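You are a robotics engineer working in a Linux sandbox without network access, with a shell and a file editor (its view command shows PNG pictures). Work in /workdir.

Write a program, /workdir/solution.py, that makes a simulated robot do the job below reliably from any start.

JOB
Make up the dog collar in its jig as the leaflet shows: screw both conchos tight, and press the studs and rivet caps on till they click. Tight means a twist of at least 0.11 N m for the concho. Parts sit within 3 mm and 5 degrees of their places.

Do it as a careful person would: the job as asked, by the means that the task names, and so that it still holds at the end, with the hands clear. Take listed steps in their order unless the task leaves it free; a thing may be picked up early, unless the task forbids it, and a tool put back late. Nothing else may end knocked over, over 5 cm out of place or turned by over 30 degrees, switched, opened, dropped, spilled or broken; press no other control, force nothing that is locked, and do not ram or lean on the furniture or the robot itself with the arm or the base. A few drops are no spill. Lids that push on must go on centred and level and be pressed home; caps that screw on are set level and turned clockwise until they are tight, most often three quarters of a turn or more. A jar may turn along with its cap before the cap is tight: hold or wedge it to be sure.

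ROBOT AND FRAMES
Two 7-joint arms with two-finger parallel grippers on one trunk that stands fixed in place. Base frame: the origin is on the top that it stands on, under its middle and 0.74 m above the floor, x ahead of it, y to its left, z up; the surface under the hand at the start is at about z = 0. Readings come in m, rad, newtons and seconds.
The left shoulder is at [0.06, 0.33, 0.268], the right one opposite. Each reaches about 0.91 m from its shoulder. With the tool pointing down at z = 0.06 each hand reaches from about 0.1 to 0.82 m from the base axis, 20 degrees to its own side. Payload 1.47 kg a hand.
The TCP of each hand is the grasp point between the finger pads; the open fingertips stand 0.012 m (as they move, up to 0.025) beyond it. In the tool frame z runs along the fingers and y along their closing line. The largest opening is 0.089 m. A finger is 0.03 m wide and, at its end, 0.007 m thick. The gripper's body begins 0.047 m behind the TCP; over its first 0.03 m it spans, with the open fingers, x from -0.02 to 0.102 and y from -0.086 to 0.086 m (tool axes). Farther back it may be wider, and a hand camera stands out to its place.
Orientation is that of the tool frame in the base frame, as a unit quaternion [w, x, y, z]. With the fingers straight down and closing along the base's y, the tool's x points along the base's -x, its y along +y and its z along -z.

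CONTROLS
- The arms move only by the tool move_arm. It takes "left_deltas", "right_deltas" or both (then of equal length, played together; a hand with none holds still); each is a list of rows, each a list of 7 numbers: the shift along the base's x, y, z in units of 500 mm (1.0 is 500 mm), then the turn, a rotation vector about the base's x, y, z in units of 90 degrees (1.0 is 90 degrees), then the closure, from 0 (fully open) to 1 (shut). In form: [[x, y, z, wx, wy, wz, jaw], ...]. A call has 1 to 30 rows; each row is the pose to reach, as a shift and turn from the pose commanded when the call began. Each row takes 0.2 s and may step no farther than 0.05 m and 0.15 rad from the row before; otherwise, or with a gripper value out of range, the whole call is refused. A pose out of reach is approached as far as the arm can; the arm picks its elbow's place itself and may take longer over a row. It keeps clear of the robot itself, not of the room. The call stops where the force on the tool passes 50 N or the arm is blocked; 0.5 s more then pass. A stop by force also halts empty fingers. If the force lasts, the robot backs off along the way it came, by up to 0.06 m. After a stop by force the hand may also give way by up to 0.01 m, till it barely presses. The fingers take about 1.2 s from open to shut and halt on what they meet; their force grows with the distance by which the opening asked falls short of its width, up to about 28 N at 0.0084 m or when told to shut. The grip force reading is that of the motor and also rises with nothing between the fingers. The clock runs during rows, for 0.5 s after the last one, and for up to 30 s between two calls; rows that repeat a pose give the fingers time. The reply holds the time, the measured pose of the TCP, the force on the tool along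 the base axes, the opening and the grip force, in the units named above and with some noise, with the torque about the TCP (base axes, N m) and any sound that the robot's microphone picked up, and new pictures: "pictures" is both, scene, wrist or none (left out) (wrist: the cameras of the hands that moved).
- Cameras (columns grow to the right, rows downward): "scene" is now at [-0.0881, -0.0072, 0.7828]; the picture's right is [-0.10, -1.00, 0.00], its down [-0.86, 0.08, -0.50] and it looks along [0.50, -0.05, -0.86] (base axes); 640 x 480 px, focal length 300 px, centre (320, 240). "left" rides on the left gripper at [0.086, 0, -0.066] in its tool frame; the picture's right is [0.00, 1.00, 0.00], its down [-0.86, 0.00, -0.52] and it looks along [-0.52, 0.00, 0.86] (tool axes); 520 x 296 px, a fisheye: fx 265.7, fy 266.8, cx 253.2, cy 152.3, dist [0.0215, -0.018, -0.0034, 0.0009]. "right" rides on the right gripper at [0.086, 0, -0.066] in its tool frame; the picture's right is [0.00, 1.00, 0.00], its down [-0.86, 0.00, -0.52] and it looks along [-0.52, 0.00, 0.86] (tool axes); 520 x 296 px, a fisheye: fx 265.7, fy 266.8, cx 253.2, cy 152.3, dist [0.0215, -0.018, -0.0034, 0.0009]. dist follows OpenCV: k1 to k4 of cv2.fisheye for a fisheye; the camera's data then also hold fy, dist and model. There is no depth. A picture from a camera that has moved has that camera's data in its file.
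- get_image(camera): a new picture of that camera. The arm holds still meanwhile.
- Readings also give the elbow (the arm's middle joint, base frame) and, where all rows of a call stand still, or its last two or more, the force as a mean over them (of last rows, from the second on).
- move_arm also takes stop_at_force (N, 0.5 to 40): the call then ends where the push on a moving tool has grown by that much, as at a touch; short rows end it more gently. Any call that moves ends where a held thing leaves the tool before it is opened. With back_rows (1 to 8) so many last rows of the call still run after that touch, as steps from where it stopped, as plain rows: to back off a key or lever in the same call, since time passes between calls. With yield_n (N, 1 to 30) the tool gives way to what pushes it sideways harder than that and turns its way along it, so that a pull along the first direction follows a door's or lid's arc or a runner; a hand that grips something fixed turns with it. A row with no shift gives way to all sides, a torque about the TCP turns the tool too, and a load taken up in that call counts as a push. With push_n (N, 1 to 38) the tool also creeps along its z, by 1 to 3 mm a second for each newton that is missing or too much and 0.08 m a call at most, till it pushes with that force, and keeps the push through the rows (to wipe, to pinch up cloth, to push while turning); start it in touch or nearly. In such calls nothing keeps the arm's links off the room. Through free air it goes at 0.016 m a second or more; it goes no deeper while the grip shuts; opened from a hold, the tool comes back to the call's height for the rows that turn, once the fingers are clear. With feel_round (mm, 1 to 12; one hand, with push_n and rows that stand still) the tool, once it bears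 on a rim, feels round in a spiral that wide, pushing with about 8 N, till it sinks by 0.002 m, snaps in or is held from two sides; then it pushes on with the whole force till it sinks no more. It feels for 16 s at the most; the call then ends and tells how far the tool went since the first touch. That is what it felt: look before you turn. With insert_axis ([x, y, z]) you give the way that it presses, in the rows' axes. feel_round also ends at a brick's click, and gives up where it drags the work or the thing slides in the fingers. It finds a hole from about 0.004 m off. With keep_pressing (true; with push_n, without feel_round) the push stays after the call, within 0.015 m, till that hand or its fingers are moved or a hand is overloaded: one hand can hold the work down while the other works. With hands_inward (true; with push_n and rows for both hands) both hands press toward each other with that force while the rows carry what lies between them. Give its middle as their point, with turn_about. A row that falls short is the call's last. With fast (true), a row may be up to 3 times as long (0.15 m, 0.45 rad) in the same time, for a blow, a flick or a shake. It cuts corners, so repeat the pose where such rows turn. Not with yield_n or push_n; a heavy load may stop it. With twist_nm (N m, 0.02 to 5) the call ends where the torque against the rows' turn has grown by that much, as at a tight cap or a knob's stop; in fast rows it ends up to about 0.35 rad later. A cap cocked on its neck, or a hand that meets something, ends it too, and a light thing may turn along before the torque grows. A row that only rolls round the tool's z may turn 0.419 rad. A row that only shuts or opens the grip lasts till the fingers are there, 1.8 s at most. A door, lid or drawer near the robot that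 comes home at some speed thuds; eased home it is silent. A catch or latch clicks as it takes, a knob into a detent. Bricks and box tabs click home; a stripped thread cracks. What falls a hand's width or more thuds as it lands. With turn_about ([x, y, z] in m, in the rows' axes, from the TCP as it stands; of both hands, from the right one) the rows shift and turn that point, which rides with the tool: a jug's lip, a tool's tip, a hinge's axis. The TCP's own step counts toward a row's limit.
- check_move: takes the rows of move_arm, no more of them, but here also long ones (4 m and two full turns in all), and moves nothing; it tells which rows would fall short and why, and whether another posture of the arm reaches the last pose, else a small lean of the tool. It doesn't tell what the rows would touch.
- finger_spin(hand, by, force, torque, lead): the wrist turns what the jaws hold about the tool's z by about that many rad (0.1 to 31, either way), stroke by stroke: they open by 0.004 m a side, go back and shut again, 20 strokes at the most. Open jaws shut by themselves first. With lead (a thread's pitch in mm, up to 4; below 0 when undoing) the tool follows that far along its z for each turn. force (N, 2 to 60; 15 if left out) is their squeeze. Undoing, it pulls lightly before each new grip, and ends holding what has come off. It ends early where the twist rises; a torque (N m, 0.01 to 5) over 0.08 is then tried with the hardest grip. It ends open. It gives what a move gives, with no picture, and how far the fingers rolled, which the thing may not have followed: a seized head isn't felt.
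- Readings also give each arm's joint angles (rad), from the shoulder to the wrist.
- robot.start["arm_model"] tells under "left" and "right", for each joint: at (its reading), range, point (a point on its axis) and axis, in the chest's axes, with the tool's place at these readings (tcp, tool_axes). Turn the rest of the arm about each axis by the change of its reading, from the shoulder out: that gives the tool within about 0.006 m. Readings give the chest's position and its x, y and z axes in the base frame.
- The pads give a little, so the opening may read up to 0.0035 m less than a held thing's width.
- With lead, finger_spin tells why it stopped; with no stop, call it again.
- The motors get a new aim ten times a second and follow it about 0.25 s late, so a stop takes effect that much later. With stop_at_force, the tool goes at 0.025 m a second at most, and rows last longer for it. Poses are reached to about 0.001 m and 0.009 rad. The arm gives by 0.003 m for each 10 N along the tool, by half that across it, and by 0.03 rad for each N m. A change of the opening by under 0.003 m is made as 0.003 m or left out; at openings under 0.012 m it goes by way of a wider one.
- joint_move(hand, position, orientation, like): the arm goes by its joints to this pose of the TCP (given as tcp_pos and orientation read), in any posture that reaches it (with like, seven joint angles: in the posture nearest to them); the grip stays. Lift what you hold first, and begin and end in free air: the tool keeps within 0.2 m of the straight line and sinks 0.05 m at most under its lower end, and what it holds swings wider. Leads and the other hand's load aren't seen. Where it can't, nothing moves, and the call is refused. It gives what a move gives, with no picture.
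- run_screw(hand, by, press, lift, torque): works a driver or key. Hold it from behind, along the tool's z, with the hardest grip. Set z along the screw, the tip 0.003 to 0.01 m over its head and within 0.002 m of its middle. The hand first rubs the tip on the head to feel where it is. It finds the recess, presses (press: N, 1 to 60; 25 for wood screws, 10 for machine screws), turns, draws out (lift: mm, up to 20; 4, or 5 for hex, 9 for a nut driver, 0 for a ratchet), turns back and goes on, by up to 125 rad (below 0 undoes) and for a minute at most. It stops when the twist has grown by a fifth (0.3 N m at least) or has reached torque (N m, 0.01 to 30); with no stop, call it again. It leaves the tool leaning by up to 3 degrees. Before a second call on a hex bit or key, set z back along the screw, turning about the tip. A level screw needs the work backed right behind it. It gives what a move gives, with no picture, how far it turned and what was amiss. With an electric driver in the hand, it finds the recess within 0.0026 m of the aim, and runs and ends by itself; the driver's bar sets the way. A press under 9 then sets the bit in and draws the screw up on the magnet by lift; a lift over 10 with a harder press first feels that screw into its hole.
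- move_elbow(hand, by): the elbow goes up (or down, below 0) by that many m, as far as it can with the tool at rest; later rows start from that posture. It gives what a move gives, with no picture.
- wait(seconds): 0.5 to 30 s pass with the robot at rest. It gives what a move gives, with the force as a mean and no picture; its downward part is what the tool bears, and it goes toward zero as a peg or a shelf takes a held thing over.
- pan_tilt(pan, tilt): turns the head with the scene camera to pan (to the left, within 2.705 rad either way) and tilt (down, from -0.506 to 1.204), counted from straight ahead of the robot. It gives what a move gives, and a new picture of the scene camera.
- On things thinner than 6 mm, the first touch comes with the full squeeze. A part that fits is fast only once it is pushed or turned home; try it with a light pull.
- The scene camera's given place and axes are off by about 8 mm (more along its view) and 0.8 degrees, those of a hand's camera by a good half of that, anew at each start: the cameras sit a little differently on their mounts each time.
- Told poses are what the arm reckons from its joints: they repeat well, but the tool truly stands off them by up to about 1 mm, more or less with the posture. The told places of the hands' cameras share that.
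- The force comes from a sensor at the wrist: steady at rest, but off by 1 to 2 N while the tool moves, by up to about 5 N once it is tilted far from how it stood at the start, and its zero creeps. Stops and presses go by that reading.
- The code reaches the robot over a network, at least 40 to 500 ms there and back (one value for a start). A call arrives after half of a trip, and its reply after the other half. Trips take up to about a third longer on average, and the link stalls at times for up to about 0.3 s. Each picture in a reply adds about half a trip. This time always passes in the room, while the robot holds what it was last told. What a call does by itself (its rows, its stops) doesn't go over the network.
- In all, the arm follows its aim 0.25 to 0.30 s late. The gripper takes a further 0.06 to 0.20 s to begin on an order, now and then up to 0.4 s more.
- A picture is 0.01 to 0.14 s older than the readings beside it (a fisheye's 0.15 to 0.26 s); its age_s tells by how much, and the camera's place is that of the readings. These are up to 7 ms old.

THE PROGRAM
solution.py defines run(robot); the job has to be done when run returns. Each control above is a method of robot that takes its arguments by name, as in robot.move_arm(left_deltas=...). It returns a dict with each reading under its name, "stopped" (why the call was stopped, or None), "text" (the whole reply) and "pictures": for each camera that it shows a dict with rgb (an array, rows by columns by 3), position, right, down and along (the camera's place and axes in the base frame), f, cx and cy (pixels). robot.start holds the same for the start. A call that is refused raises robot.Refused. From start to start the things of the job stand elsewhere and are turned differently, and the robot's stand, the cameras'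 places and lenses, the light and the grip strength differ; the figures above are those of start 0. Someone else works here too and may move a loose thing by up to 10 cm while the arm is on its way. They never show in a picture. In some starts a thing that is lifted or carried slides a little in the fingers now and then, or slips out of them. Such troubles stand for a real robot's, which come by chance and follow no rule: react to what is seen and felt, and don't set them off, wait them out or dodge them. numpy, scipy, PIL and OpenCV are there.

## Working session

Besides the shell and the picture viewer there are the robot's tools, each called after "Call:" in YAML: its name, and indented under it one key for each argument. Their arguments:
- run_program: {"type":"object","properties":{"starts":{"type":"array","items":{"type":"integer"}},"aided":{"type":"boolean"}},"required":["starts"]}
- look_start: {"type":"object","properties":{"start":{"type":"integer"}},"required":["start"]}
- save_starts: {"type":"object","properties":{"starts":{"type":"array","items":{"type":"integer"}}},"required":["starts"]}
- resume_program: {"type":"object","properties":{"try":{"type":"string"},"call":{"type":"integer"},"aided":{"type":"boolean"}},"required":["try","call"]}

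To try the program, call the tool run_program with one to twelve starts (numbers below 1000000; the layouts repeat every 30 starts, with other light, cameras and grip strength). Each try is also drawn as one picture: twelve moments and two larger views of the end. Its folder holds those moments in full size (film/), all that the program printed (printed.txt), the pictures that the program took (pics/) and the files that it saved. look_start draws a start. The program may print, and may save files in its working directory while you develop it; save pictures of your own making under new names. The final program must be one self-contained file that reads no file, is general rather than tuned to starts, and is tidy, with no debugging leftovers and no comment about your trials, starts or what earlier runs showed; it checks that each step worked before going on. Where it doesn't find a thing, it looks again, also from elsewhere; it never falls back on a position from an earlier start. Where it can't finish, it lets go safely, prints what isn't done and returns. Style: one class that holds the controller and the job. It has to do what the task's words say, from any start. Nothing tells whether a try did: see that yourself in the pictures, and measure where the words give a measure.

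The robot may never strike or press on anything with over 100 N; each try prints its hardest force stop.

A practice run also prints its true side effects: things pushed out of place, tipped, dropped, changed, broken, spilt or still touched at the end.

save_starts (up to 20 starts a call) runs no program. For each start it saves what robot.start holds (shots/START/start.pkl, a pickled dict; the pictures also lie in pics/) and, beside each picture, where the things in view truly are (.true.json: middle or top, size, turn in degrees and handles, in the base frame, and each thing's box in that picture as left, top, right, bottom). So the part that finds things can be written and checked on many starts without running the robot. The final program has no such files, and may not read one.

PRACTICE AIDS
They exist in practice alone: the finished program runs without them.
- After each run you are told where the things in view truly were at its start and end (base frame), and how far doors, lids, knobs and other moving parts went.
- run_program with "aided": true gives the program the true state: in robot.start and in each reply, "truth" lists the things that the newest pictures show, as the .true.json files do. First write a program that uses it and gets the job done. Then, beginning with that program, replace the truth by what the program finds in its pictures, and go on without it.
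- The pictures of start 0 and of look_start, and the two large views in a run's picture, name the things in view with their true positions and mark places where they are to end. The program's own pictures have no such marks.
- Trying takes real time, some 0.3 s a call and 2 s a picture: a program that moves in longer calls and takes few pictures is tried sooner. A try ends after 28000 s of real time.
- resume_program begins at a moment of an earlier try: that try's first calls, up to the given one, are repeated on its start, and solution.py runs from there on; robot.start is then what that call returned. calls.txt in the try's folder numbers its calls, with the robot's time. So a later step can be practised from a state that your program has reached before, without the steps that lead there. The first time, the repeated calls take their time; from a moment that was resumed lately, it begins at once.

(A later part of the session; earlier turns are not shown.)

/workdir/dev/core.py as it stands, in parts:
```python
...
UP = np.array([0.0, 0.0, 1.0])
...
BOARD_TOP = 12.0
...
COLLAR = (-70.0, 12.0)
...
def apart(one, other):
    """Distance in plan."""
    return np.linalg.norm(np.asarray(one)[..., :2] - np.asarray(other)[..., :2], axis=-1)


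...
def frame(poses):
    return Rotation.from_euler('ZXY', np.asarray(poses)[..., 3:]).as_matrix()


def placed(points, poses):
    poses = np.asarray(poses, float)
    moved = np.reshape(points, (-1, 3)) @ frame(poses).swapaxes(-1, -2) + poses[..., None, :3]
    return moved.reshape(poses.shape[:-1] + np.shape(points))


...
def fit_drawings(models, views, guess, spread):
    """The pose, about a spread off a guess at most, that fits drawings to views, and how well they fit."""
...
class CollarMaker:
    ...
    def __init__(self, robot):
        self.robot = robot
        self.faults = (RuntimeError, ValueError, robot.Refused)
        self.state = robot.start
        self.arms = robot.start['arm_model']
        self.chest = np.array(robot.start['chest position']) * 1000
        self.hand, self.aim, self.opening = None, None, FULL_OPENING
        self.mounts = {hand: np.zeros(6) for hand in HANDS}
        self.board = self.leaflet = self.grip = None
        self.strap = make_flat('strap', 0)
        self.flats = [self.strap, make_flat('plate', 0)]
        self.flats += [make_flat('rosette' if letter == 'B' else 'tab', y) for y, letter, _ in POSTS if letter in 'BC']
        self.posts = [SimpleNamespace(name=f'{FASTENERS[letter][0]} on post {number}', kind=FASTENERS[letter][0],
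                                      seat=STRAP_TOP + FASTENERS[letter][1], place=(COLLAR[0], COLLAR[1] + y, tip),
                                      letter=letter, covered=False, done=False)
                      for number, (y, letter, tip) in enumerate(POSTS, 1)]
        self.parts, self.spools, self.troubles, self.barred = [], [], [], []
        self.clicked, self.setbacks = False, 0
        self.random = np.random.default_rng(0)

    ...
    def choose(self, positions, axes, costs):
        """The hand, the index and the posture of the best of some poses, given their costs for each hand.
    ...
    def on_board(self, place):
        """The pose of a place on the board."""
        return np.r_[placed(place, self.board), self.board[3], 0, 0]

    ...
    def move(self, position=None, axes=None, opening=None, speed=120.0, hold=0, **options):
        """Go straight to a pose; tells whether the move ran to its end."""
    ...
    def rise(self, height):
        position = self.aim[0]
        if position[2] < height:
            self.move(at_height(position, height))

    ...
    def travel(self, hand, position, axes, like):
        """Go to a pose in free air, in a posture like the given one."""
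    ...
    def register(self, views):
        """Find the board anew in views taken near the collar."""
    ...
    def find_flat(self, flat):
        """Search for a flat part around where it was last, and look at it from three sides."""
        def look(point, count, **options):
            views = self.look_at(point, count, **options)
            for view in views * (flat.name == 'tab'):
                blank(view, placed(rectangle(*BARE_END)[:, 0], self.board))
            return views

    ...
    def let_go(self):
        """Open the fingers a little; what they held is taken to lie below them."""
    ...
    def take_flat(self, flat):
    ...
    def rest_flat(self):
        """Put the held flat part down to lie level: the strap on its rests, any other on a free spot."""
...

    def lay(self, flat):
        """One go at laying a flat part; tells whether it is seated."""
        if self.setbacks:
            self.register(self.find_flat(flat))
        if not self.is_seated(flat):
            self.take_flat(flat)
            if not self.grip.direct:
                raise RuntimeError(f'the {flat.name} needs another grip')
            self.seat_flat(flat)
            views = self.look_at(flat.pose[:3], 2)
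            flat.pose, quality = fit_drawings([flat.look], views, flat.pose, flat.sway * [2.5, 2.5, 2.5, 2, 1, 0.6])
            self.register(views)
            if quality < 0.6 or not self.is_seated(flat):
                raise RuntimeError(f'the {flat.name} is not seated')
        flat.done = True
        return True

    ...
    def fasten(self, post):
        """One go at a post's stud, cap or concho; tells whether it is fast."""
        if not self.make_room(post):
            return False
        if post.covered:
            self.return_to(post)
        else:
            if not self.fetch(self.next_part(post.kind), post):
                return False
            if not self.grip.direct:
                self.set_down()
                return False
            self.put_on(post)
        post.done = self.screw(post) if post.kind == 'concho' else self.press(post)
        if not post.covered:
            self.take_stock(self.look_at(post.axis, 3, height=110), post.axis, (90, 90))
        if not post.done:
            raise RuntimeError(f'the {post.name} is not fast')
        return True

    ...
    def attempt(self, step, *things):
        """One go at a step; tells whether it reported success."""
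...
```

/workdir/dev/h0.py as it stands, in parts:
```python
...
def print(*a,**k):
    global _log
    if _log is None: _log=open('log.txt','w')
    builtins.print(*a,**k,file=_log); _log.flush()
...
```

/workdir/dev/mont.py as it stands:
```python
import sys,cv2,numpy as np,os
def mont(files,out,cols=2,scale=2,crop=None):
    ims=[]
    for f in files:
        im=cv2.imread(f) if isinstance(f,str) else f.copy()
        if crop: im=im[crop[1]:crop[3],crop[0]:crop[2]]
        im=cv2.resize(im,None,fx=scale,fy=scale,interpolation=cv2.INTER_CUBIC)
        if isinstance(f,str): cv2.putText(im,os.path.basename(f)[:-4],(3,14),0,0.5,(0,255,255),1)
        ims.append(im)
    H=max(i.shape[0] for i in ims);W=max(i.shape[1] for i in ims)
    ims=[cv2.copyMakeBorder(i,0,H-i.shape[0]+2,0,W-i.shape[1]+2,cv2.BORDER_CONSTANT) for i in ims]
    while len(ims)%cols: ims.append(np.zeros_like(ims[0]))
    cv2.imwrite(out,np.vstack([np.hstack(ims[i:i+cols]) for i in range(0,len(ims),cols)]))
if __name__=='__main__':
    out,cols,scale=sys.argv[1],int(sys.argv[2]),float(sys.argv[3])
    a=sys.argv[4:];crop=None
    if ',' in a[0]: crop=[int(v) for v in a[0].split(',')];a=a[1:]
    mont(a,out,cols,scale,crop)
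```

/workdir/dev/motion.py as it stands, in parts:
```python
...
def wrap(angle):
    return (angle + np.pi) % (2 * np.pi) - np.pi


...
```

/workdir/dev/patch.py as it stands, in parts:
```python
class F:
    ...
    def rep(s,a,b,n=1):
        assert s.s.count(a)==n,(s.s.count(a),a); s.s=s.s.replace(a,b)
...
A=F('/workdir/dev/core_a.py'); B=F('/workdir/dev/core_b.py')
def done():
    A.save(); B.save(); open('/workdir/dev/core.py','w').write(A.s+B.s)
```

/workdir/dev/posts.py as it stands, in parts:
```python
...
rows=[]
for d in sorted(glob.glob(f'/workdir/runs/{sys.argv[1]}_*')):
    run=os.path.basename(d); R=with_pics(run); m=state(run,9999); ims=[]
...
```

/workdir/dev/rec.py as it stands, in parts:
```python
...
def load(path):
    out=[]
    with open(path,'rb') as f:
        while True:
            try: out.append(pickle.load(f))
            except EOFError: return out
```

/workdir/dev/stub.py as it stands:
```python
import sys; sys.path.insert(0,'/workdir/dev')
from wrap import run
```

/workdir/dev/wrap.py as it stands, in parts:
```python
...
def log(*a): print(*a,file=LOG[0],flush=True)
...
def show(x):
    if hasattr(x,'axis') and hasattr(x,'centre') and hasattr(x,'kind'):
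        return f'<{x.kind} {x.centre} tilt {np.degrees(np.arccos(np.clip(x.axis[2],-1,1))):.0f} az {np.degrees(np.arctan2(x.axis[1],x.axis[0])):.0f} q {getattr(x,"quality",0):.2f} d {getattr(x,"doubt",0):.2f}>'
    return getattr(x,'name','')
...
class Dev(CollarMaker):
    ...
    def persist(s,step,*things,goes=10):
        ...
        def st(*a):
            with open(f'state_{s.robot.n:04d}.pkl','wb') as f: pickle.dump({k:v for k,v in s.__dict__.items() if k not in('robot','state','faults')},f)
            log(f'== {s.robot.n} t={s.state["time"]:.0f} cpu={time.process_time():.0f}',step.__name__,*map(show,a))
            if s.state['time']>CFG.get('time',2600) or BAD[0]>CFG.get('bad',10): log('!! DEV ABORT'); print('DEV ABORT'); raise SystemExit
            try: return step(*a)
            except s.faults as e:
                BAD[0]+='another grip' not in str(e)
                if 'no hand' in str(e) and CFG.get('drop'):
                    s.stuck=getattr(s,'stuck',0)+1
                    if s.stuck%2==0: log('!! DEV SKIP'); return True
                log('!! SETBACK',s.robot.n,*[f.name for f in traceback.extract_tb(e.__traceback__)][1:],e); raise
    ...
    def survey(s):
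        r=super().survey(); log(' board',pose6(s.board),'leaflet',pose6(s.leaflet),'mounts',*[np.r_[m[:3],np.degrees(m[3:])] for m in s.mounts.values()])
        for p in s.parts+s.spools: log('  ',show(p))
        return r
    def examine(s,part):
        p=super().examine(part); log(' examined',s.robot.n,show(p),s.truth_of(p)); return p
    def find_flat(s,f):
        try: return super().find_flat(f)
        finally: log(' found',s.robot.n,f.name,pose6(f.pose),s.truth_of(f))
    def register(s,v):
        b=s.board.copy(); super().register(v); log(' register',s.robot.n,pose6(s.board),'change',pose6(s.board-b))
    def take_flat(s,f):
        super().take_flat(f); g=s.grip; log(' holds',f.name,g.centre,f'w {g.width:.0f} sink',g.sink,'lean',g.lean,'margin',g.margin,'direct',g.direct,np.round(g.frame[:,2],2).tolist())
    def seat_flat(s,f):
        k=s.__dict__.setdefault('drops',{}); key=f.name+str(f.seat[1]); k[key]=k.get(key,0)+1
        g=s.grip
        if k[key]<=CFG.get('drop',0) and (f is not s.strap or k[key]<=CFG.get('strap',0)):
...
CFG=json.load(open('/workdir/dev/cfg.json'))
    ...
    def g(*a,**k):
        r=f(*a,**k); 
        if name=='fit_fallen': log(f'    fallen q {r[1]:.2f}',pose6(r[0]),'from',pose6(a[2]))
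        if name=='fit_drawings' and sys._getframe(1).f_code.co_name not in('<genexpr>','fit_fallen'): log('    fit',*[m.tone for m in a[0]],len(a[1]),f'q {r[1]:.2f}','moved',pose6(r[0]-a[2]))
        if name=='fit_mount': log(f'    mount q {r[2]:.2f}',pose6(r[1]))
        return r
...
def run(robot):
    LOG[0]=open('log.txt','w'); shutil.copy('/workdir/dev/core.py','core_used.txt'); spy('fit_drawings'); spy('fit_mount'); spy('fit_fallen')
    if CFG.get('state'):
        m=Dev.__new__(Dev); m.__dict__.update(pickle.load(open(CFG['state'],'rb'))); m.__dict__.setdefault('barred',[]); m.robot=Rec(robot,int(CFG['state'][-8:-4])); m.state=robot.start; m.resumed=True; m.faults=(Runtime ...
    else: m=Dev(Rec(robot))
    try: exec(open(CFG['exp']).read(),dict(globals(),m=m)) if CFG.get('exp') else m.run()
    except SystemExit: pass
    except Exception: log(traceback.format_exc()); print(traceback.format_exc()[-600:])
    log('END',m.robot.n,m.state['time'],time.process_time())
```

```bash
cd /workdir && cat > dev/ends.py <<'EOF'
"""dev: the collar in the last film frame of each try of a run"""
import sys,glob,cv2,numpy as np,os
from mont import mont
ims=[]
for d in sorted(glob.glob(f'/workdir/runs/{sys.argv[1]}_*')):
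    im=cv2.imread(sorted(glob.glob(d+'/film/*.png'))[-1]); b,g,r=np.moveaxis(cv2.GaussianBlur(im,(0,0),1).astype(float)+2,-1,0)
    blue=np.uint8((np.log(b/r)>0.4)&(b>35)); n,lab,st,_=cv2.connectedComponentsWithStats(cv2.morphologyEx(blue,cv2.MORPH_CLOSE,np.ones((15,15))))
    x,y,w,h,_=st[1+np.argmax(st[1:,4])]; cx,cy=x+w//2,y+h//2
    c=cv2.resize(im[cy-42:cy+42,cx-112:cx+112],None,fx=3.3,fy=3.3,interpolation=cv2.INTER_CUBIC); c=np.uint8(255*(c/255)**0.75)
    cv2.putText(c,os.path.basename(d)[9:],(3,16),0,0.6,(0,255,255),1); ims.append(c)
print(im.shape); mont(ims,'/workdir/dev/ends.png',2,1)
EOF
dev/py ends.py 041
```

```text
(400, 640, 3)
```

View /workdir/dev/ends.png

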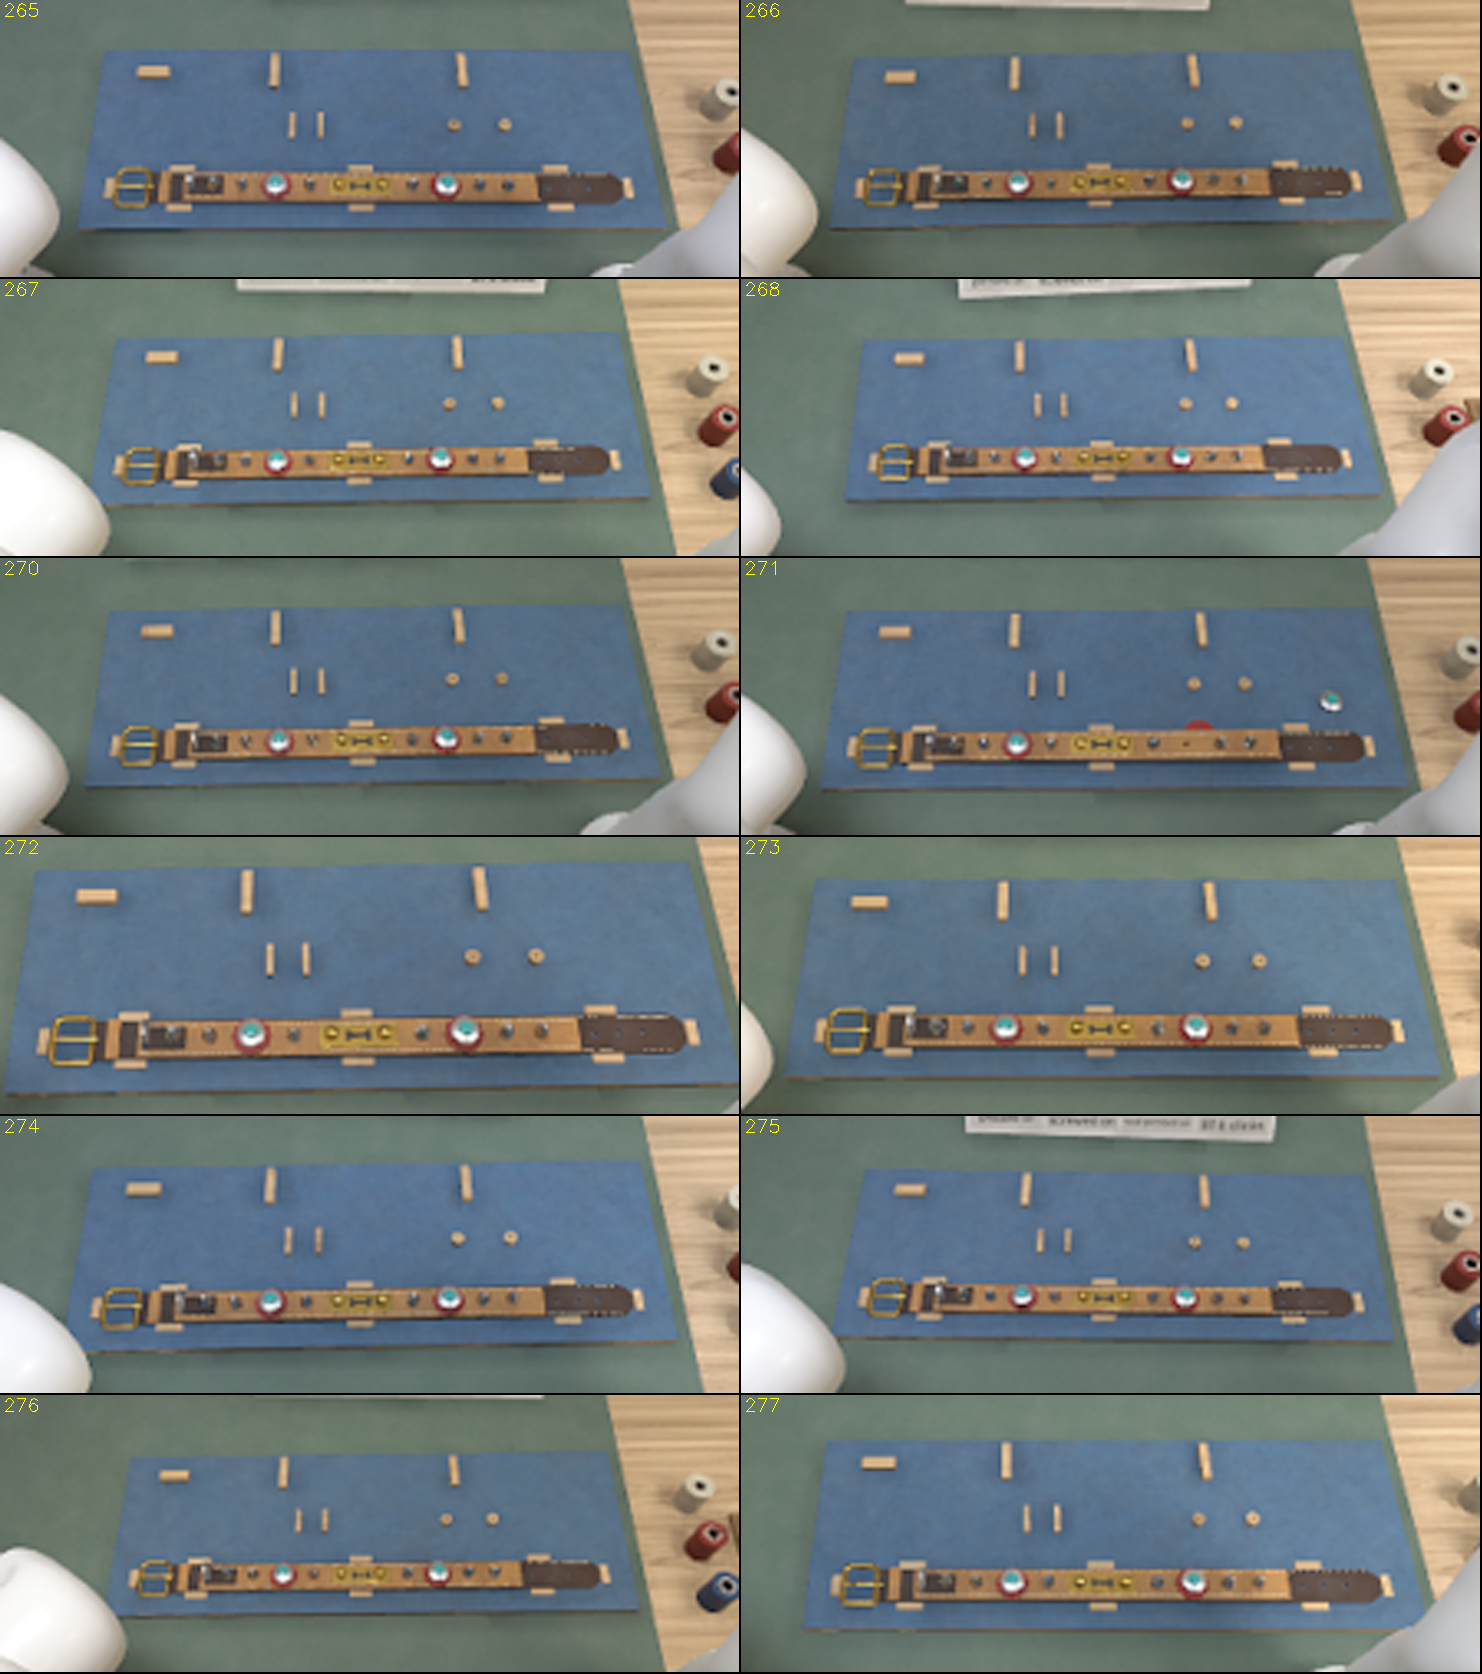

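```bash
cd /workdir && for d in runs/03[2-9]_* runs/04*; do n=$(grep -c "not fast" $d/printed.txt 2>/dev/null); [ "${n:-0}" -gt 0 ] && echo $d $n $(tail -1 $d/printed.txt | cut -c1-60); done; cat dev/patch.py; cat dev/build.sh; cat dev/core_a.py dev/core_b.py | cmp - solution.py; sed -n 1,60p dev/dry.py; cat dev/lg.sh
```

```text
runs/034_start221 1 The collar is made up.
runs/034_start228 1 The collar is made up.
runs/039_start240 2 The collar is made up.
runs/039_start248 2 The collar is made up.
runs/041_start271 105 Not done: rosette, stud on post 4, cap on post 6, stud on po
class F:
    def __init__(s,p): s.p=p; s.s=open(p).read()
    def rep(s,a,b,n=1):
        assert s.s.count(a)==n,(s.s.count(a),a); s.s=s.s.replace(a,b)
    def span(s,a,b,new):
        i=s.s.index(a); j=s.s.index(b,i) if b else len(s.s); s.s=s.s[:i]+new+s.s[j:]
    def save(s): open(s.p,'w').write(s.s)
A=F('/workdir/dev/core_a.py'); B=F('/workdir/dev/core_b.py')
def done():
    A.save(); B.save(); open('/workdir/dev/core.py','w').write(A.s+B.s)
#!/bin/sh
cat /workdir/dev/core_a.py /workdir/dev/core_b.py > /workdir/dev/core.py
"""dev only: kinematic dry run of the planners with true places"""
import sys,pickle,time,traceback; sys.path.insert(0,'/workdir/dev')
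import numpy as np, core
from core import *
np.set_printoptions(precision=2,suppress=True,linewidth=200)
KIND={'rivet cap':'cap','concho':'concho','cone stud':'stud'}
L=pickle.load(open('/workdir/dev/layouts.pkl','rb'))
class Bot:
    class Refused(Exception): pass
    def __init__(s,n):
        s.start=pickle.load(open(f'/workdir/shots/{n}/start.pkl','rb')); s.st=dict(s.start); s.calls=0; s.pics=0; s.t=0; s.warn=[]
    def put(s,hand,q):
        p,R,_,_=s.m.kinematics(hand,q[None]); x,y,z,w=Rotation.from_matrix(R[0]).as_quat()
        s.st[hand+'_tcp_pos']=p[0]/1000; s.st[hand+'_orientation']=[w,x,y,z]; s.st[hand+'_joint angles']=q
    def out(s,text=''):
        s.calls+=1; s.st['text']=text; s.st['stopped']=None; return dict(s.st)
    def joint_move(s,hand,position,orientation,like):
        s.t+=1+np.abs(np.array(like)-s.st[hand+'_joint angles']).max(); s.put(hand,np.array(like)); return s.out()
    def move_arm(s,left_deltas=None,right_deltas=None,**kw):
        hand='left' if left_deltas else 'right'; rows=np.array(left_deltas or right_deltas); assert len(rows)<=30
        st=np.diff(np.vstack([np.zeros(7),rows]),axis=0)
        assert np.linalg.norm(st[:,:3],axis=1).max()*500<=50.01 and np.linalg.norm(st[:,3:6],axis=1).max()*np.pi/2<=0.15,rows
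        assert np.isfinite(rows).all()
        q=np.array(s.st[hand+'_joint angles']); p,R,_,_=s.m.kinematics(hand,q[None]); r=rows[-1]; s.t+=0.2*len(rows)+0.8
        s.pics+='pictures' in kw
        q2=s.m.solve(hand,p+r[:3]*500,rotation(r[3:6]*np.pi/2)@R,[q])[0]
        w=(1-r[6])*89
        s.st[hand+'_width']=max(w,s.m.between)/1000
        if np.isnan(q2).any():
            s.warn.append(('reach',hand,p[0].round(),(r[:3]*500).round())); return s.out('out of reach')
        s.put(hand,q2); return s.out('')
    def finger_spin(s,**kw): return s.out('torque asked for')
core.fit_drawings=lambda m,v,g,sp:(np.array(g,float),1.5)
core.blank=lambda *a:0
core.climb=lambda sc,start,*a:np.array(start,float)
core.part_match=lambda k,v,p,*a:(np.ones(len(p)),np.ones(len(p)))
class Dry(CollarMaker):
    between=0
    def photograph(s,position=None,opening=None):
        s.move(position,opening=opening,hold=1,pictures='wrist'); p,R=s.pose()
        return SimpleNamespace(tcp=p,tool=R,origin=p+R@CAMERA_AXES@CAMERA_OFFSET)
    def survey(s):
        for hand in HANDS:
            s.take_over(hand); x,y,z=s.aim[0]; s.move([min(x,330),y,max(z,330)],speed=200)
        for hand in HANDS: s.take_over(hand); s.park()
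        T=L[s.n]; g=lambda nm:[t for t in T if nm in t['name']]
        s.board=np.r_[np.array(g('strap')[0]['centre'][:2])*1000-[83,0],0,0,0,0]
        t=(g('leaflet')+[dict(centre=(s.board[:3]+[285,50,0])/1000,yaw=-90)])[0]; s.leaflet=np.r_[np.array(t['centre'][:2])*1000,0,np.radians(t['yaw']+90),0,0]
        s.leaflet[:2]-=79.5*np.array([np.cos(s.leaflet[3]),np.sin(s.leaflet[3])])
        for f in s.flats: f.pose=s.on_board(f.rack)
        for hand in HANDS:
            side=np.sign(s.shoulder(hand)[1]); position=placed([25,20*side,150],s.board); x,y,_=position-s.shoulder(hand)
            [s.shoot(hand,position,np.arctan2(y,x)+side*turn) for turn in (2.4,0.8,-0.8,-2.4)]; s.sweep(hand,70)
        rnd=np.random.default_rng(s.n+s.seed)
        for t in T:
            if t['name'] in KIND:
                ax=tilted(np.radians(t['tilt']),np.radians(t['yaw']) if not s.seed else rnd.uniform(0,7)); k=KIND[t['name']]; c=np.array(t['centre'])*1000
                s.parts.append(SimpleNamespace(kind=k,centre=c,axis=ax,quality=1,doubt=0))
            if 'spool' in t['name']: s.spools.append(SimpleNamespace(kind='spool',centre=np.array(t['centre'])*1000,axis=UP))
        return True
#!/bin/bash
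grep -v "^pic\|like" $1/log.txt | grep -v " go [rl]" | sed 's/ err / /; s/\[ */[/g; s/  */ /g' | cut -c1-${2:-300}
```

```bash
cd /workdir && cat > dev/p_tmp.py <<'EOF'
from patch import *
B.rep('''    def lay(self, flat):
        """One go at laying a flat part; tells whether it is seated."""
        if self.setbacks:
            self.register(self.find_flat(flat))
''','''    def is_in_the_way(self, flat):
        """Whether a flat part lies over the strap, or over the collar where the strap is to go."""
        rim = placed(flat.look.rim[:, 0], flat.pose)
        x, y, z = np.vstack([(rim - pose[:3]) @ frame(pose)
                             for pose in (self.strap.pose, self.on_board((*COLLAR, BOARD_TOP)))]).T
        return np.any((np.abs(x) < 17) & (np.abs(y) < 201) & (z > 0))

    def clear_way(self, views):
        """One go at moving aside what a falling strap has swept along; tells whether there is nothing to move.

        Where a flat part can't be seen or gripped, the strap may be lying on it, and goes back on its rests.
        """
        unsure = [flat for flat in self.flats[1:] if self.is_in_the_way(flat) or (
            apart(flat.pose, self.strap.pose) < 245 and fit_drawings([flat.look], views, flat.pose, flat.sway)[1] < 0.7)]
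        found = [bool(self.attempt(self.find_flat, flat)) for flat in unsure]
        strays = list(filter(self.is_in_the_way, compress(unsure, found)))
        resting = apart(self.strap.pose, self.on_board(self.strap.rack)) < 30
        if not strays and (resting or all(found)):
            return True
        self.take_flat(strays[0] if strays and (resting or self.attempt(self.plan_flat, strays[0])) else self.strap)
        self.rest_flat()
        return False

    def lay(self, flat):
        """One go at laying a flat part; tells whether it is seated."""
        if self.setbacks:
            views = self.find_flat(flat)
            self.register(views)
            if flat is self.strap and not self.clear_way(views):
                return False
''')
B.rep('''        """One go at a post's stud, cap or concho; tells whether it is fast."""''',
      '''        """One go at a post's stud, cap or concho; tells whether it is fast, or has been tried often enough."""''')
B.rep('''        if not post.done:
            raise RuntimeError(f'the {post.name} is not fast')''','''        post.tries = post.tries + 1 if post.covered else 0
        if not post.done and post.tries < 5:
            raise RuntimeError(f'the {post.name} is not fast')''')
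(A if 'covered=False, done=False)' in A.s else B).rep('letter=letter, covered=False, done=False)','letter=letter, covered=False, tries=0, done=False)')
done()
EOF
dev/py p_tmp.py && awk 'length>120{print FILENAME": "FNR": "length}' dev/core.py; diff dev/core.py dev/v2_core.txt | head -70
python3 - <<'EOF'
s=open('/workdir/dev/wrap.py').read()
if 'scatter' not in s:
    s=s.replace("""        for p in s.parts+s.spools: log('  ',show(p))
        return r
""","""        for p in s.parts+s.spools: log('  ',show(p))
        if CFG.get('scatter'): s.attempt(s.scatter); s.attempt(s.recover)
        return r
    def scatter(s):
        rnd=np.random.default_rng(int(s.board[0]*1000))
        for i in rnd.permutation([1,2,3])[:rnd.integers(1,3)]:
            f=s.flats[i]; s.take_flat(f); g=s.grip; a=s.aim[1]
            x=83+rnd.normal(0,3) if rnd.random()<0.45 else -70+rnd.uniform(-12,24)
            y=np.sign(f.rack[1])*rnd.uniform(70,170); P=placed([x,y,38],s.board)-a@g.centre
            s.travel(s.hand,P+15*UP,a,s.choose((P+15*UP)[None],a[None],{s.hand:0})[2]); s.move(P); s.let_go(); s.rise(90)
            log(' SCATTERED',f.name,x,y); f.pose=s.on_board(f.rack)
    def clear_way(s,v):
        r=super().clear_way(v); log(' clear_way',s.robot.n,r,*[f'{f.name} {f.pose[:3]} {s.is_in_the_way(f)}' for f in s.flats[1:]]); return r
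""")
    s=s.replace("""    if CFG.get('state'):""","""    if CFG.get('plain'):
        ref=json.load(open(CFG['plain']))
        if np.allclose(ref['position'],robot.start['pictures']['scene']['position'],atol=3e-4): CFG.update(drop=0,scatter=0); log('PLAIN')
    if CFG.get('state'):""")
    s=s.replace("if 'no hand' in str(e) and CFG.get('drop'):","if 'no hand' in str(e) and CFG.get('drop') and not CFG.get('scatter'):")
    open('/workdir/dev/wrap.py','w').write(s)
EOF
cp runs/041_start271/pics/000_scene.json dev/scene271.json
echo '{"bad":8,"time":1300,"drop":1,"strap":1,"scatter":1,"until":"strap","plain":"/workdir/dev/scene271.json"}' > dev/cfg.json; dev/py -c "import wrap; print('ok')"
```

```text
dev/core.py: 1400: 121
670c670
<                                       letter=letter, covered=False, tries=0, done=False)
---
>                                       letter=letter, covered=False, done=False)
1387,1409d1386
<     def is_in_the_way(self, flat):
<         """Whether a flat part lies over the strap, or over the collar where the strap is to go."""
<         rim = placed(flat.look.rim[:, 0], flat.pose)
<         x, y, z = np.vstack([(rim - pose[:3]) @ frame(pose)
<                              for pose in (self.strap.pose, self.on_board((*COLLAR, BOARD_TOP)))]).T
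<         return np.any((np.abs(x) < 17) & (np.abs(y) < 201) & (z > 0))
< 
<     def clear_way(self, views):
<         """One go at moving aside what a falling strap has swept along; tells whether there is nothing to move.
< 
<         Where a flat part can't be seen or gripped, the strap may be lying on it, and goes back on its rests.
<         """
<         unsure = [flat for flat in self.flats[1:] if self.is_in_the_way(flat) or (
<             apart(flat.pose, self.strap.pose) < 245 and fit_drawings([flat.look], views, flat.pose, flat.sway)[1] < 0.7)]
<         found = [bool(self.attempt(self.find_flat, flat)) for flat in unsure]
<         strays = list(filter(self.is_in_the_way, compress(unsure, found)))
<         resting = apart(self.strap.pose, self.on_board(self.strap.rack)) < 30
<         if not strays and (resting or all(found)):
<             return True
<         self.take_flat(strays[0] if strays and (resting or self.attempt(self.plan_flat, strays[0])) else self.strap)
<         self.rest_flat()
<         return False
< 
1413,1416c1390
<             views = self.find_flat(flat)
<             self.register(views)
<             if flat is self.strap and not self.clear_way(views):
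<                 return False
---
>             self.register(self.find_flat(flat))
1692c1666
<         """One go at a post's stud, cap or concho; tells whether it is fast, or has been tried often enough."""
---
>         """One go at a post's stud, cap or concho; tells whether it is fast."""
1707,1708c1681
<         post.tries = post.tries + 1 if post.covered else 0
<         if not post.done and post.tries < 5:
---
>         if not post.done:
ok
```

```bash
cd /workdir && cat > dev/p_tmp.py <<'EOF'
from patch import *
B.rep('''        unsure = [flat for flat in self.flats[1:] if self.is_in_the_way(flat) or (
            apart(flat.pose, self.strap.pose) < 245 and fit_drawings([flat.look], views, flat.pose, flat.sway)[1] < 0.7)]
''','''        def disturbed(flat):
            _, quality = fit_drawings([flat.look], views, flat.pose, flat.sway)
            return quality < 0.7 and apart(flat.pose, self.strap.pose) < 245

        unsure = [flat for flat in self.flats[1:] if self.is_in_the_way(flat) or disturbed(flat)]
''')
done()
EOF
dev/py p_tmp.py && awk 'length>120{print FILENAME": "FNR": "length}' dev/core.py; dev/py -c "import wrap; print('ok')" && cp dev/stub.py solution.py
```

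```text
ok
```

Call:
run_program:
  starts: [271,265,267,268,270,274,275,277]
  aided: true

```text
start 271: the program ran to its end; ended at 177 s after 67 calls; force stops 0; side effects: none; picture: runs/042_start271/film.png
truly, at the start (base frame, m): tan face strap middle [0.363, -0.055, 0.024], turned -90.0 degrees; brass collar plate middle [0.288, 0.02, 0.022], turned -90.0 degrees; red rosette middle [0.288, -0.155, 0.023], turned -90.0 degrees; red rosette middle [0.288, -0.215, 0.023], turned -90.0 degrees; lead ring tab middle [0.361, 0.207, 0.036], turned -90.0 degrees; rivet cap middle [0.441, 0.093, 0.006], turned -99.0 degrees; rivet cap middle [0.305, 0.113, 0.018], turned 4.0 degrees; concho middle [0.425, -0.187, 0.007], turned 152.0 degrees; concho middle [0.266, -0.314, 0.019], turned -10.0 degrees; cone stud middle [0.375, 0.254, 0.019], turned -11.0 degrees; cone stud middle [0.428, -0.049, 0.007], turned -93.0 degrees; cone stud middle [0.433, -0.137, 0.007], turned 134.0 degrees; cone stud middle [0.258, -0.257, 0.019], turned -89.0 degrees; cone stud middle [0.279, -0.377, 0.019], turned 65.0 degrees; cone stud middle [0.22, -0.375, 0.019], turned -162.0 degrees; collar leaflet middle [0.583, -0.07, 0.133], turned -92.0 degrees
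truly, at the end (base frame, m): tan face strap middle [0.21, -0.042, 0.018], turned -90.0 degrees; brass collar plate middle [0.288, 0.02, 0.022], turned -90.0 degrees; red rosette middle [0.288, -0.155, 0.023], turned -90.0 degrees; red rosette middle [0.288, -0.215, 0.023], turned -90.0 degrees; lead ring tab middle [0.361, 0.207, 0.036], turned -90.0 degrees; rivet cap middle [0.441, 0.093, 0.006], turned -99.0 degrees; rivet cap middle [0.305, 0.113, 0.018], turned 4.0 degrees; concho middle [0.425, -0.187, 0.007], turned 152.0 degrees; concho middle [0.266, -0.314, 0.019], turned -10.0 degrees; cone stud middle [0.375, 0.254, 0.019], turned -11.0 degrees; cone stud middle [0.428, -0.049, 0.007], turned -93.0 degrees; cone stud middle [0.433, -0.137, 0.007], turned 134.0 degrees; cone stud middle [0.258, -0.257, 0.019], turned -89.0 degrees; collar strap middle [0.21, -0.051, 0.02], turned -90.0 degrees; collar board middle [0.28, -0.055, 0.013], turned -90.0 degrees; folded orange t-shirt middle [0.113, 0.716, 0.029], turned -89.0 degrees

start 265: the program ran to its end; ended at 321 s after 135 calls; force stops 0; side effects: none; picture: runs/042_start265/film.png
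truly, at the start (base frame, m): tan face strap middle [0.363, -0.055, 0.024], turned -90.0 degrees; brass collar plate middle [0.288, 0.02, 0.022], turned -90.0 degrees; red rosette middle [0.288, -0.155, 0.023], turned -90.0 degrees; red rosette middle [0.288, -0.215, 0.023], turned -90.0 degrees; lead ring tab middle [0.361, 0.207, 0.036], turned -90.0 degrees; rivet cap middle [0.408, 0.028, 0.006], turned 63.0 degrees; rivet cap middle [0.424, 0.198, 0.006], turned 52.0 degrees; concho middle [0.421, -0.051, 0.007], turned 154.0 degrees; concho middle [0.363, -0.329, 0.019], turned 1.0 degrees; cone stud middle [0.286, 0.288, 0.007], turned -111.0 degrees; cone stud middle [0.419, 0.162, 0.007], turned -159.0 degrees; cone stud middle [0.415, 0.067, 0.007], turned 31.0 degrees; cone stud middle [0.284, -0.301, 0.019], turned -111.0 degrees; cone stud middle [0.371, -0.276, 0.019], turned 43.0 degrees; cone stud middle [0.234, -0.382, 0.019], turned -156.0 degrees; collar leaflet middle [0.577, -0.132, 0.133], turned -88.0 degrees
truly, at the end (base frame, m): tan face strap middle [0.21, -0.043, 0.018], turned -90.0 degrees; brass collar plate middle [0.3, -0.055, 0.013], turned -91.0 degrees; red rosette middle [0.288, -0.155, 0.023], turned -90.0 degrees; red rosette middle [0.288, -0.215, 0.023], turned -90.0 degrees; lead ring tab middle [0.361, 0.207, 0.036], turned -90.0 degrees; rivet cap middle [0.408, 0.028, 0.006], turned 63.0 degrees; rivet cap middle [0.424, 0.198, 0.006], turned 52.0 degrees; concho middle [0.421, -0.051, 0.007], turned 154.0 degrees; cone stud middle [0.286, 0.288, 0.007], turned -111.0 degrees; cone stud middle [0.419, 0.162, 0.007], turned -159.0 degrees; cone stud middle [0.415, 0.067, 0.007], turned 31.0 degrees; cone stud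 middle [0.371, -0.276, 0.019], turned 43.0 degrees; cone stud middle [0.234, -0.382, 0.019], turned -156.0 degrees; collar strap middle [0.21, -0.052, 0.02], turned -90.0 degrees; collar board middle [0.28, -0.055, 0.013], turned -90.0 degrees; folded orange t-shirt middle [0.113, 0.716, 0.029], turned -89.0 degrees
Setback: DEV DROP.

start 267: the program ran to its end; ended at 487 s after 217 calls; force stops 0; side effects: none; picture: runs/042_start267/film.png
truly, at the start (base frame, m): tan face strap middle [0.413, -0.005, 0.024], turned -90.0 degrees; brass collar plate middle [0.338, 0.07, 0.022], turned -90.0 degrees; red rosette middle [0.338, -0.105, 0.023], turned -90.0 degrees; red rosette middle [0.338, -0.165, 0.023], turned -90.0 degrees; lead ring tab middle [0.411, 0.257, 0.036], turned -90.0 degrees; rivet cap middle [0.489, 0.054, 0.006], turned -1.0 degrees; rivet cap middle [0.481, 0.114, 0.006], turned -111.0 degrees; concho middle [0.489, -0.085, 0.007], turned -78.0 degrees; concho middle [0.267, -0.372, 0.007], turned -112.0 degrees; cone stud middle [0.315, 0.343, 0.007], turned 116.0 degrees; cone stud middle [0.459, 0.155, 0.007], turned -61.0 degrees; cone stud middle [0.502, 0.252, 0.007], turned -133.0 degrees; cone stud middle [0.377, -0.35, 0.009], turned -117.0 degrees; cone stud middle [0.418, -0.317, 0.019], turned 113.0 degrees; cone stud middle [0.343, -0.221, 0.019], turned 126.0 degrees; collar board middle [0.33, -0.005, 0.013], turned -90.0 degrees
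truly, at the end (base frame, m): tan face strap middle [0.26, 0.007, 0.018], turned -90.0 degrees; brass collar plate middle [0.376, 0.086, 0.013], turned -88.0 degrees; red rosette middle [0.345, -0.111, 0.022], turned -80.0 degrees; red rosette middle [0.496, -0.216, 0.002], turned 158.0 degrees; lead ring tab middle [0.385, 0.08, 0.029], turned -79.0 degrees; rivet cap middle [0.489, 0.054, 0.006], turned -1.0 degrees; rivet cap middle [0.481, 0.114, 0.006], turned -111.0 degrees; concho middle [0.489, -0.085, 0.007], turned -78.0 degrees; concho middle [0.267, -0.372, 0.007], turned -112.0 degrees; cone stud middle [0.315, 0.343, 0.007], turned 116.0 degrees; cone stud middle [0.459, 0.155, 0.007], turned -61.0 degrees; cone stud middle [0.377, -0.35, 0.009], turned -117.0 degrees; cone stud middle [0.418, -0.317, 0.019], turned 113.0 degrees; cone stud middle [0.343, -0.221, 0.019], turned 126.0 degrees; collar strap middle [0.26, -0.002, 0.02], turned -90.0 degrees; collar board middle [0.33, -0.005, 0.013], turned -90.0 degrees
Setback: DEV DROP.
Setback: the plate is not to be seen.
Setback: the rosette is not to be seen.

start 268: the program ran to its end; ended at 379 s after 176 calls; force stops 0; side effects: none; picture: runs/042_start268/film.png
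truly, at the start (base frame, m): tan face strap middle [0.413, -0.105, 0.024], turned -90.0 degrees; brass collar plate middle [0.338, -0.03, 0.022], turned -90.0 degrees; red rosette middle [0.338, -0.205, 0.023], turned -90.0 degrees; red rosette middle [0.338, -0.265, 0.023], turned -90.0 degrees; lead ring tab middle [0.411, 0.157, 0.036], turned -90.0 degrees; rivet cap middle [0.464, -0.042, 0.006], turned -95.0 degrees; rivet cap middle [0.472, -0.26, 0.006], turned -164.0 degrees; concho middle [0.493, -0.212, 0.007], turned 177.0 degrees; concho middle [0.405, -0.47, 0.007], turned 157.0 degrees; cone stud middle [0.315, 0.245, 0.007], turned 48.0 degrees; cone stud middle [0.466, 0.087, 0.007], turned -178.0 degrees; cone stud middle [0.336, 0.133, 0.019], turned -13.0 degrees; cone stud middle [0.411, -0.36, 0.019], turned 103.0 degrees; cone stud middle [0.34, -0.392, 0.019], turned -90.0 degrees; cone stud middle [0.298, -0.453, 0.007], turned 94.0 degrees; collar leaflet middle [0.612, -0.111, 0.133], turned -88.0 degrees
truly, at the end (base frame, m): tan face strap middle [0.26, -0.093, 0.018], turned -90.0 degrees; brass collar plate middle [0.361, -0.096, 0.013], turned -90.0 degrees; red rosette middle [0.338, -0.205, 0.023], turned -90.0 degrees; red rosette middle [0.338, -0.265, 0.023], turned -90.0 degrees; lead ring tab middle [0.259, -0.024, 0.034], turned -89.0 degrees; rivet cap middle [0.464, -0.042, 0.006], turned -95.0 degrees; rivet cap middle [0.472, -0.26, 0.006], turned -164.0 degrees; concho middle [0.493, -0.212, 0.007], turned 177.0 degrees; cone stud middle [0.315, 0.245, 0.007], turned 48.0 degrees; cone stud middle [0.466, 0.087, 0.007], turned -178.0 degrees; cone stud middle [0.336, 0.133, 0.019], turned -13.0 degrees; cone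 stud middle [0.411, -0.36, 0.019], turned 103.0 degrees; cone stud middle [0.298, -0.453, 0.007], turned 94.0 degrees; collar strap middle [0.26, -0.102, 0.02], turned -90.0 degrees; collar board middle [0.33, -0.105, 0.013], turned -90.0 degrees; folded orange t-shirt middle [0.163, 0.666, 0.029], turned -89.0 degrees
Setback: DEV DROP.
Setback: the fingers did not close on the part as planned.

start 270: the program ran to its end; ended at 576 s after 261 calls; force stops 0; side effects: none; picture: runs/042_start270/film.png
truly, at the start (base frame, m): tan face strap middle [0.363, -0.055, 0.024], turned -90.0 degrees; brass collar plate middle [0.288, 0.02, 0.022], turned -90.0 degrees; red rosette middle [0.288, -0.155, 0.023], turned -90.0 degrees; red rosette middle [0.288, -0.215, 0.023], turned -90.0 degrees; lead ring tab middle [0.361, 0.207, 0.036], turned -90.0 degrees; rivet cap middle [0.412, -0.116, 0.006], turned 85.0 degrees; rivet cap middle [0.32, 0.012, 0.018], turned 167.0 degrees; concho middle [0.412, 0.069, 0.007], turned -167.0 degrees; concho middle [0.393, -0.396, 0.013], turned 108.0 degrees; cone stud middle [0.365, 0.292, 0.006], turned 19.0 degrees; cone stud middle [0.321, 0.04, 0.019], turned -9.0 degrees; cone stud middle [0.317, 0.109, 0.019], turned 178.0 degrees; cone stud middle [0.408, -0.35, 0.007], turned 123.0 degrees; cone stud middle [0.391, -0.294, 0.019], turned 97.0 degrees; cone stud middle [0.325, -0.267, 0.019], turned -73.0 degrees; collar leaflet middle [0.565, 0.056, 0.133], turned -89.0 degrees
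truly, at the end (base frame, m): tan face strap middle [0.21, -0.042, 0.018], turned -90.0 degrees; brass collar plate middle [0.3, -0.055, 0.013], turned -90.0 degrees; red rosette middle [0.288, -0.155, 0.023], turned -90.0 degrees; red rosette middle [0.288, -0.215, 0.023], turned -90.0 degrees; lead ring tab middle [0.177, 0.031, 0.025], turned -90.0 degrees; rivet cap middle [0.412, -0.116, 0.006], turned 85.0 degrees; rivet cap middle [0.32, 0.012, 0.018], turned 167.0 degrees; concho middle [0.412, 0.069, 0.007], turned -167.0 degrees; concho middle [0.393, -0.396, 0.013], turned 108.0 degrees; cone stud middle [0.365, 0.292, 0.006], turned 19.0 degrees; cone stud middle [0.321, 0.04, 0.019], turned -9.0 degrees; cone stud middle [0.317, 0.109, 0.019], turned 178.0 degrees; cone stud middle [0.408, -0.35, 0.007], turned 123.0 degrees; cone stud middle [0.391, -0.294, 0.019], turned 97.0 degrees; cone stud middle [0.325, -0.267, 0.019], turned -73.0 degrees; collar strap middle [0.21, -0.052, 0.02], turned -90.0 degrees
Setback: DEV DROP.
Setback: something is in the way over the post.
Setback: something is in the way over the post.
Setback: the tab is not to be seen.
Setback: something is in the way over the post.

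start 274: the program ran to its end; ended at 535 s after 235 calls; force stops 0; side effects: none; picture: runs/042_start274/film.png
truly, at the start (base frame, m): tan face strap middle [0.413, -0.005, 0.024], turned -90.0 degrees; brass collar plate middle [0.338, 0.07, 0.022], turned -90.0 degrees; red rosette middle [0.338, -0.105, 0.023], turned -90.0 degrees; red rosette middle [0.338, -0.165, 0.023], turned -90.0 degrees; lead ring tab middle [0.411, 0.257, 0.036], turned -90.0 degrees; rivet cap middle [0.502, -0.107, 0.006], turned 18.0 degrees; rivet cap middle [0.366, 0.173, 0.018], turned -132.0 degrees; concho middle [0.36, -0.005, 0.019], turned -164.0 degrees; concho middle [0.458, -0.254, 0.013], turned 40.0 degrees; cone stud middle [0.265, 0.336, 0.006], turned 145.0 degrees; cone stud middle [0.458, 0.161, 0.007], turned 73.0 degrees; cone stud middle [0.499, 0.014, 0.007], turned -44.0 degrees; cone stud middle [0.465, -0.312, 0.009], turned -19.0 degrees; cone stud middle [0.41, -0.295, 0.019], turned -137.0 degrees; cone stud middle [0.4, -0.255, 0.021], turned 90.0 degrees; collar leaflet middle [0.627, 0.008, 0.133], turned -95.0 degrees
truly, at the end (base frame, m): tan face strap middle [0.26, 0.007, 0.018], turned -90.0 degrees; brass collar plate middle [0.338, 0.07, 0.022], turned -90.0 degrees; red rosette middle [0.349, -0.065, 0.014], turned -99.0 degrees; red rosette middle [0.338, -0.165, 0.023], turned -90.0 degrees; lead ring tab middle [0.411, 0.257, 0.036], turned -90.0 degrees; rivet cap middle [0.502, -0.107, 0.006], turned 18.0 degrees; rivet cap middle [0.366, 0.173, 0.018], turned -132.0 degrees; concho middle [0.36, -0.005, 0.019], turned -164.0 degrees; concho middle [0.458, -0.254, 0.013], turned 40.0 degrees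; cone stud middle [0.265, 0.336, 0.006], turned 145.0 degrees; cone stud middle [0.458, 0.161, 0.007], turned 73.0 degrees; cone stud middle [0.499, 0.014, 0.007], turned -44.0 degrees; cone stud middle [0.465, -0.312, 0.009], turned -19.0 degrees; cone stud middle [0.41, -0.295, 0.019], turned -137.0 degrees; cone stud middle [0.4, -0.255, 0.021], turned 90.0 degrees; collar strap middle [0.26, -0.002, 0.02], turned -90.0 degrees
Setback: DEV DROP.
Setback: no hand can get there.
Setback: the fingers did not close on the part as planned.
Setback: the fingers did not close on the part as planned.

start 275: the program ran to its end; ended at 509 s after 208 calls; force stops 0; side effects: none; picture: runs/042_start275/film.png
truly, at the start (base frame, m): tan face strap middle [0.413, -0.005, 0.024], turned -90.0 degrees; brass collar plate middle [0.338, 0.07, 0.022], turned -90.0 degrees; red rosette middle [0.338, -0.105, 0.023], turned -90.0 degrees; red rosette middle [0.338, -0.165, 0.023], turned -90.0 degrees; lead ring tab middle [0.411, 0.257, 0.036], turned -90.0 degrees; rivet cap middle [0.474, -0.088, 0.006], turned 31.0 degrees; rivet cap middle [0.344, 0.252, 0.018], turned -39.0 degrees; concho middle [0.472, 0.065, 0.007], turned 29.0 degrees; concho middle [0.405, -0.258, 0.019], turned 166.0 degrees; cone stud middle [0.425, 0.31, 0.019], turned 55.0 degrees; cone stud middle [0.371, 0.22, 0.019], turned -71.0 degrees; cone stud middle [0.469, 0.224, 0.007], turned -108.0 degrees; cone stud middle [0.338, -0.351, 0.007], turned -98.0 degrees; cone stud middle [0.382, -0.359, 0.007], turned -175.0 degrees; cone stud middle [0.463, -0.211, 0.007], turned -73.0 degrees; collar leaflet middle [0.59, -0.012, 0.133], turned -91.0 degrees
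truly, at the end (base frame, m): tan face strap middle [0.26, 0.008, 0.018], turned -90.0 degrees; brass collar plate middle [0.338, 0.07, 0.022], turned -90.0 degrees; red rosette middle [0.349, -0.025, 0.014], turned 180.0 degrees; red rosette middle [0.338, -0.165, 0.023], turned -90.0 degrees; lead ring tab middle [0.411, 0.257, 0.036], turned -90.0 degrees; rivet cap middle [0.474, -0.088, 0.006], turned 31.0 degrees; rivet cap middle [0.344, 0.252, 0.018], turned -39.0 degrees; concho middle [0.472, 0.065, 0.007], turned 29.0 degrees; concho middle [0.405, -0.258, 0.019], turned 166.0 degrees; cone stud middle [0.425, 0.31, 0.019], turned 55.0 degrees; cone stud middle [0.371, 0.22, 0.019], turned -71.0 degrees; cone stud middle [0.469, 0.224, 0.007], turned -108.0 degrees; collar board middle [0.33, -0.005, 0.013], turned -90.0 degrees; collar strap middle [0.26, -0.002, 0.02], turned -90.0 degrees; collar leaflet middle [0.59, -0.012, 0.133], turned -91.0 degrees; folded orange t-shirt middle [0.163, 0.766, 0.029], turned -89.0 degrees
Setback: DEV DROP.
Setback: the plate is not to be seen.
Setback: no hand can get there.

start 277: the program ran to its end; ended at 586 s after 271 calls; force stops 0; side effects: none; picture: runs/042_start277/film.png
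truly, at the start (base frame, m): tan face strap middle [0.363, -0.105, 0.024], turned -90.0 degrees; brass collar plate middle [0.288, -0.03, 0.022], turned -90.0 degrees; red rosette middle [0.288, -0.205, 0.023], turned -90.0 degrees; red rosette middle [0.288, -0.265, 0.023], turned -90.0 degrees; lead ring tab middle [0.361, 0.157, 0.036], turned -90.0 degrees; rivet cap middle [0.405, 0.152, 0.006], turned 18.0 degrees; rivet cap middle [0.46, -0.213, 0.006], turned 75.0 degrees; concho middle [0.423, 0.042, 0.007], turned -137.0 degrees; concho middle [0.351, -0.392, 0.019], turned 37.0 degrees; cone stud middle [0.277, 0.241, 0.007], turned 159.0 degrees; cone stud middle [0.437, -0.159, 0.007], turned 39.0 degrees; cone stud middle [0.429, -0.069, 0.007], turned 159.0 degrees; cone stud middle [0.248, -0.452, 0.007], turned -178.0 degrees; cone stud middle [0.337, -0.453, 0.009], turned -97.0 degrees; cone stud middle [0.38, -0.334, 0.019], turned -155.0 degrees; collar leaflet middle [0.586, -0.009, 0.133], turned -89.0 degrees
truly, at the end (base frame, m): tan face strap middle [0.21, -0.093, 0.018], turned -90.0 degrees; brass collar plate middle [0.288, -0.03, 0.022], turned -90.0 degrees; red rosette middle [0.301, 0.055, 0.014], turned -112.0 degrees; red rosette middle [0.288, -0.265, 0.023], turned -90.0 degrees; lead ring tab middle [0.361, 0.157, 0.036], turned -90.0 degrees; rivet cap middle [0.46, -0.213, 0.006], turned 75.0 degrees; concho middle [0.423, 0.042, 0.007], turned -137.0 degrees; concho middle [0.351, -0.392, 0.019], turned 37.0 degrees; cone stud middle [0.277, 0.241, 0.007], turned 159.0 degrees; cone stud middle [0.437, -0.159, 0.007], turned 39.0 degrees; cone stud middle [0.38, -0.334, 0.019], turned -155.0 degrees; collar strap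 middle [0.21, -0.101, 0.02], turned -90.0 degrees; collar board middle [0.28, -0.105, 0.013], turned -90.0 degrees; collar leaflet middle [0.586, -0.009, 0.133], turned -89.0 degrees
Setback: DEV DROP.
Setback: the plate is not to be seen.
Setback: no clear route for the left arm.
Setback: the fingers did not close on the part as planned.
Setback: the plate is not to be seen.
Setback: the rosette is not to be seen.
Setback: no hand can get there.
```

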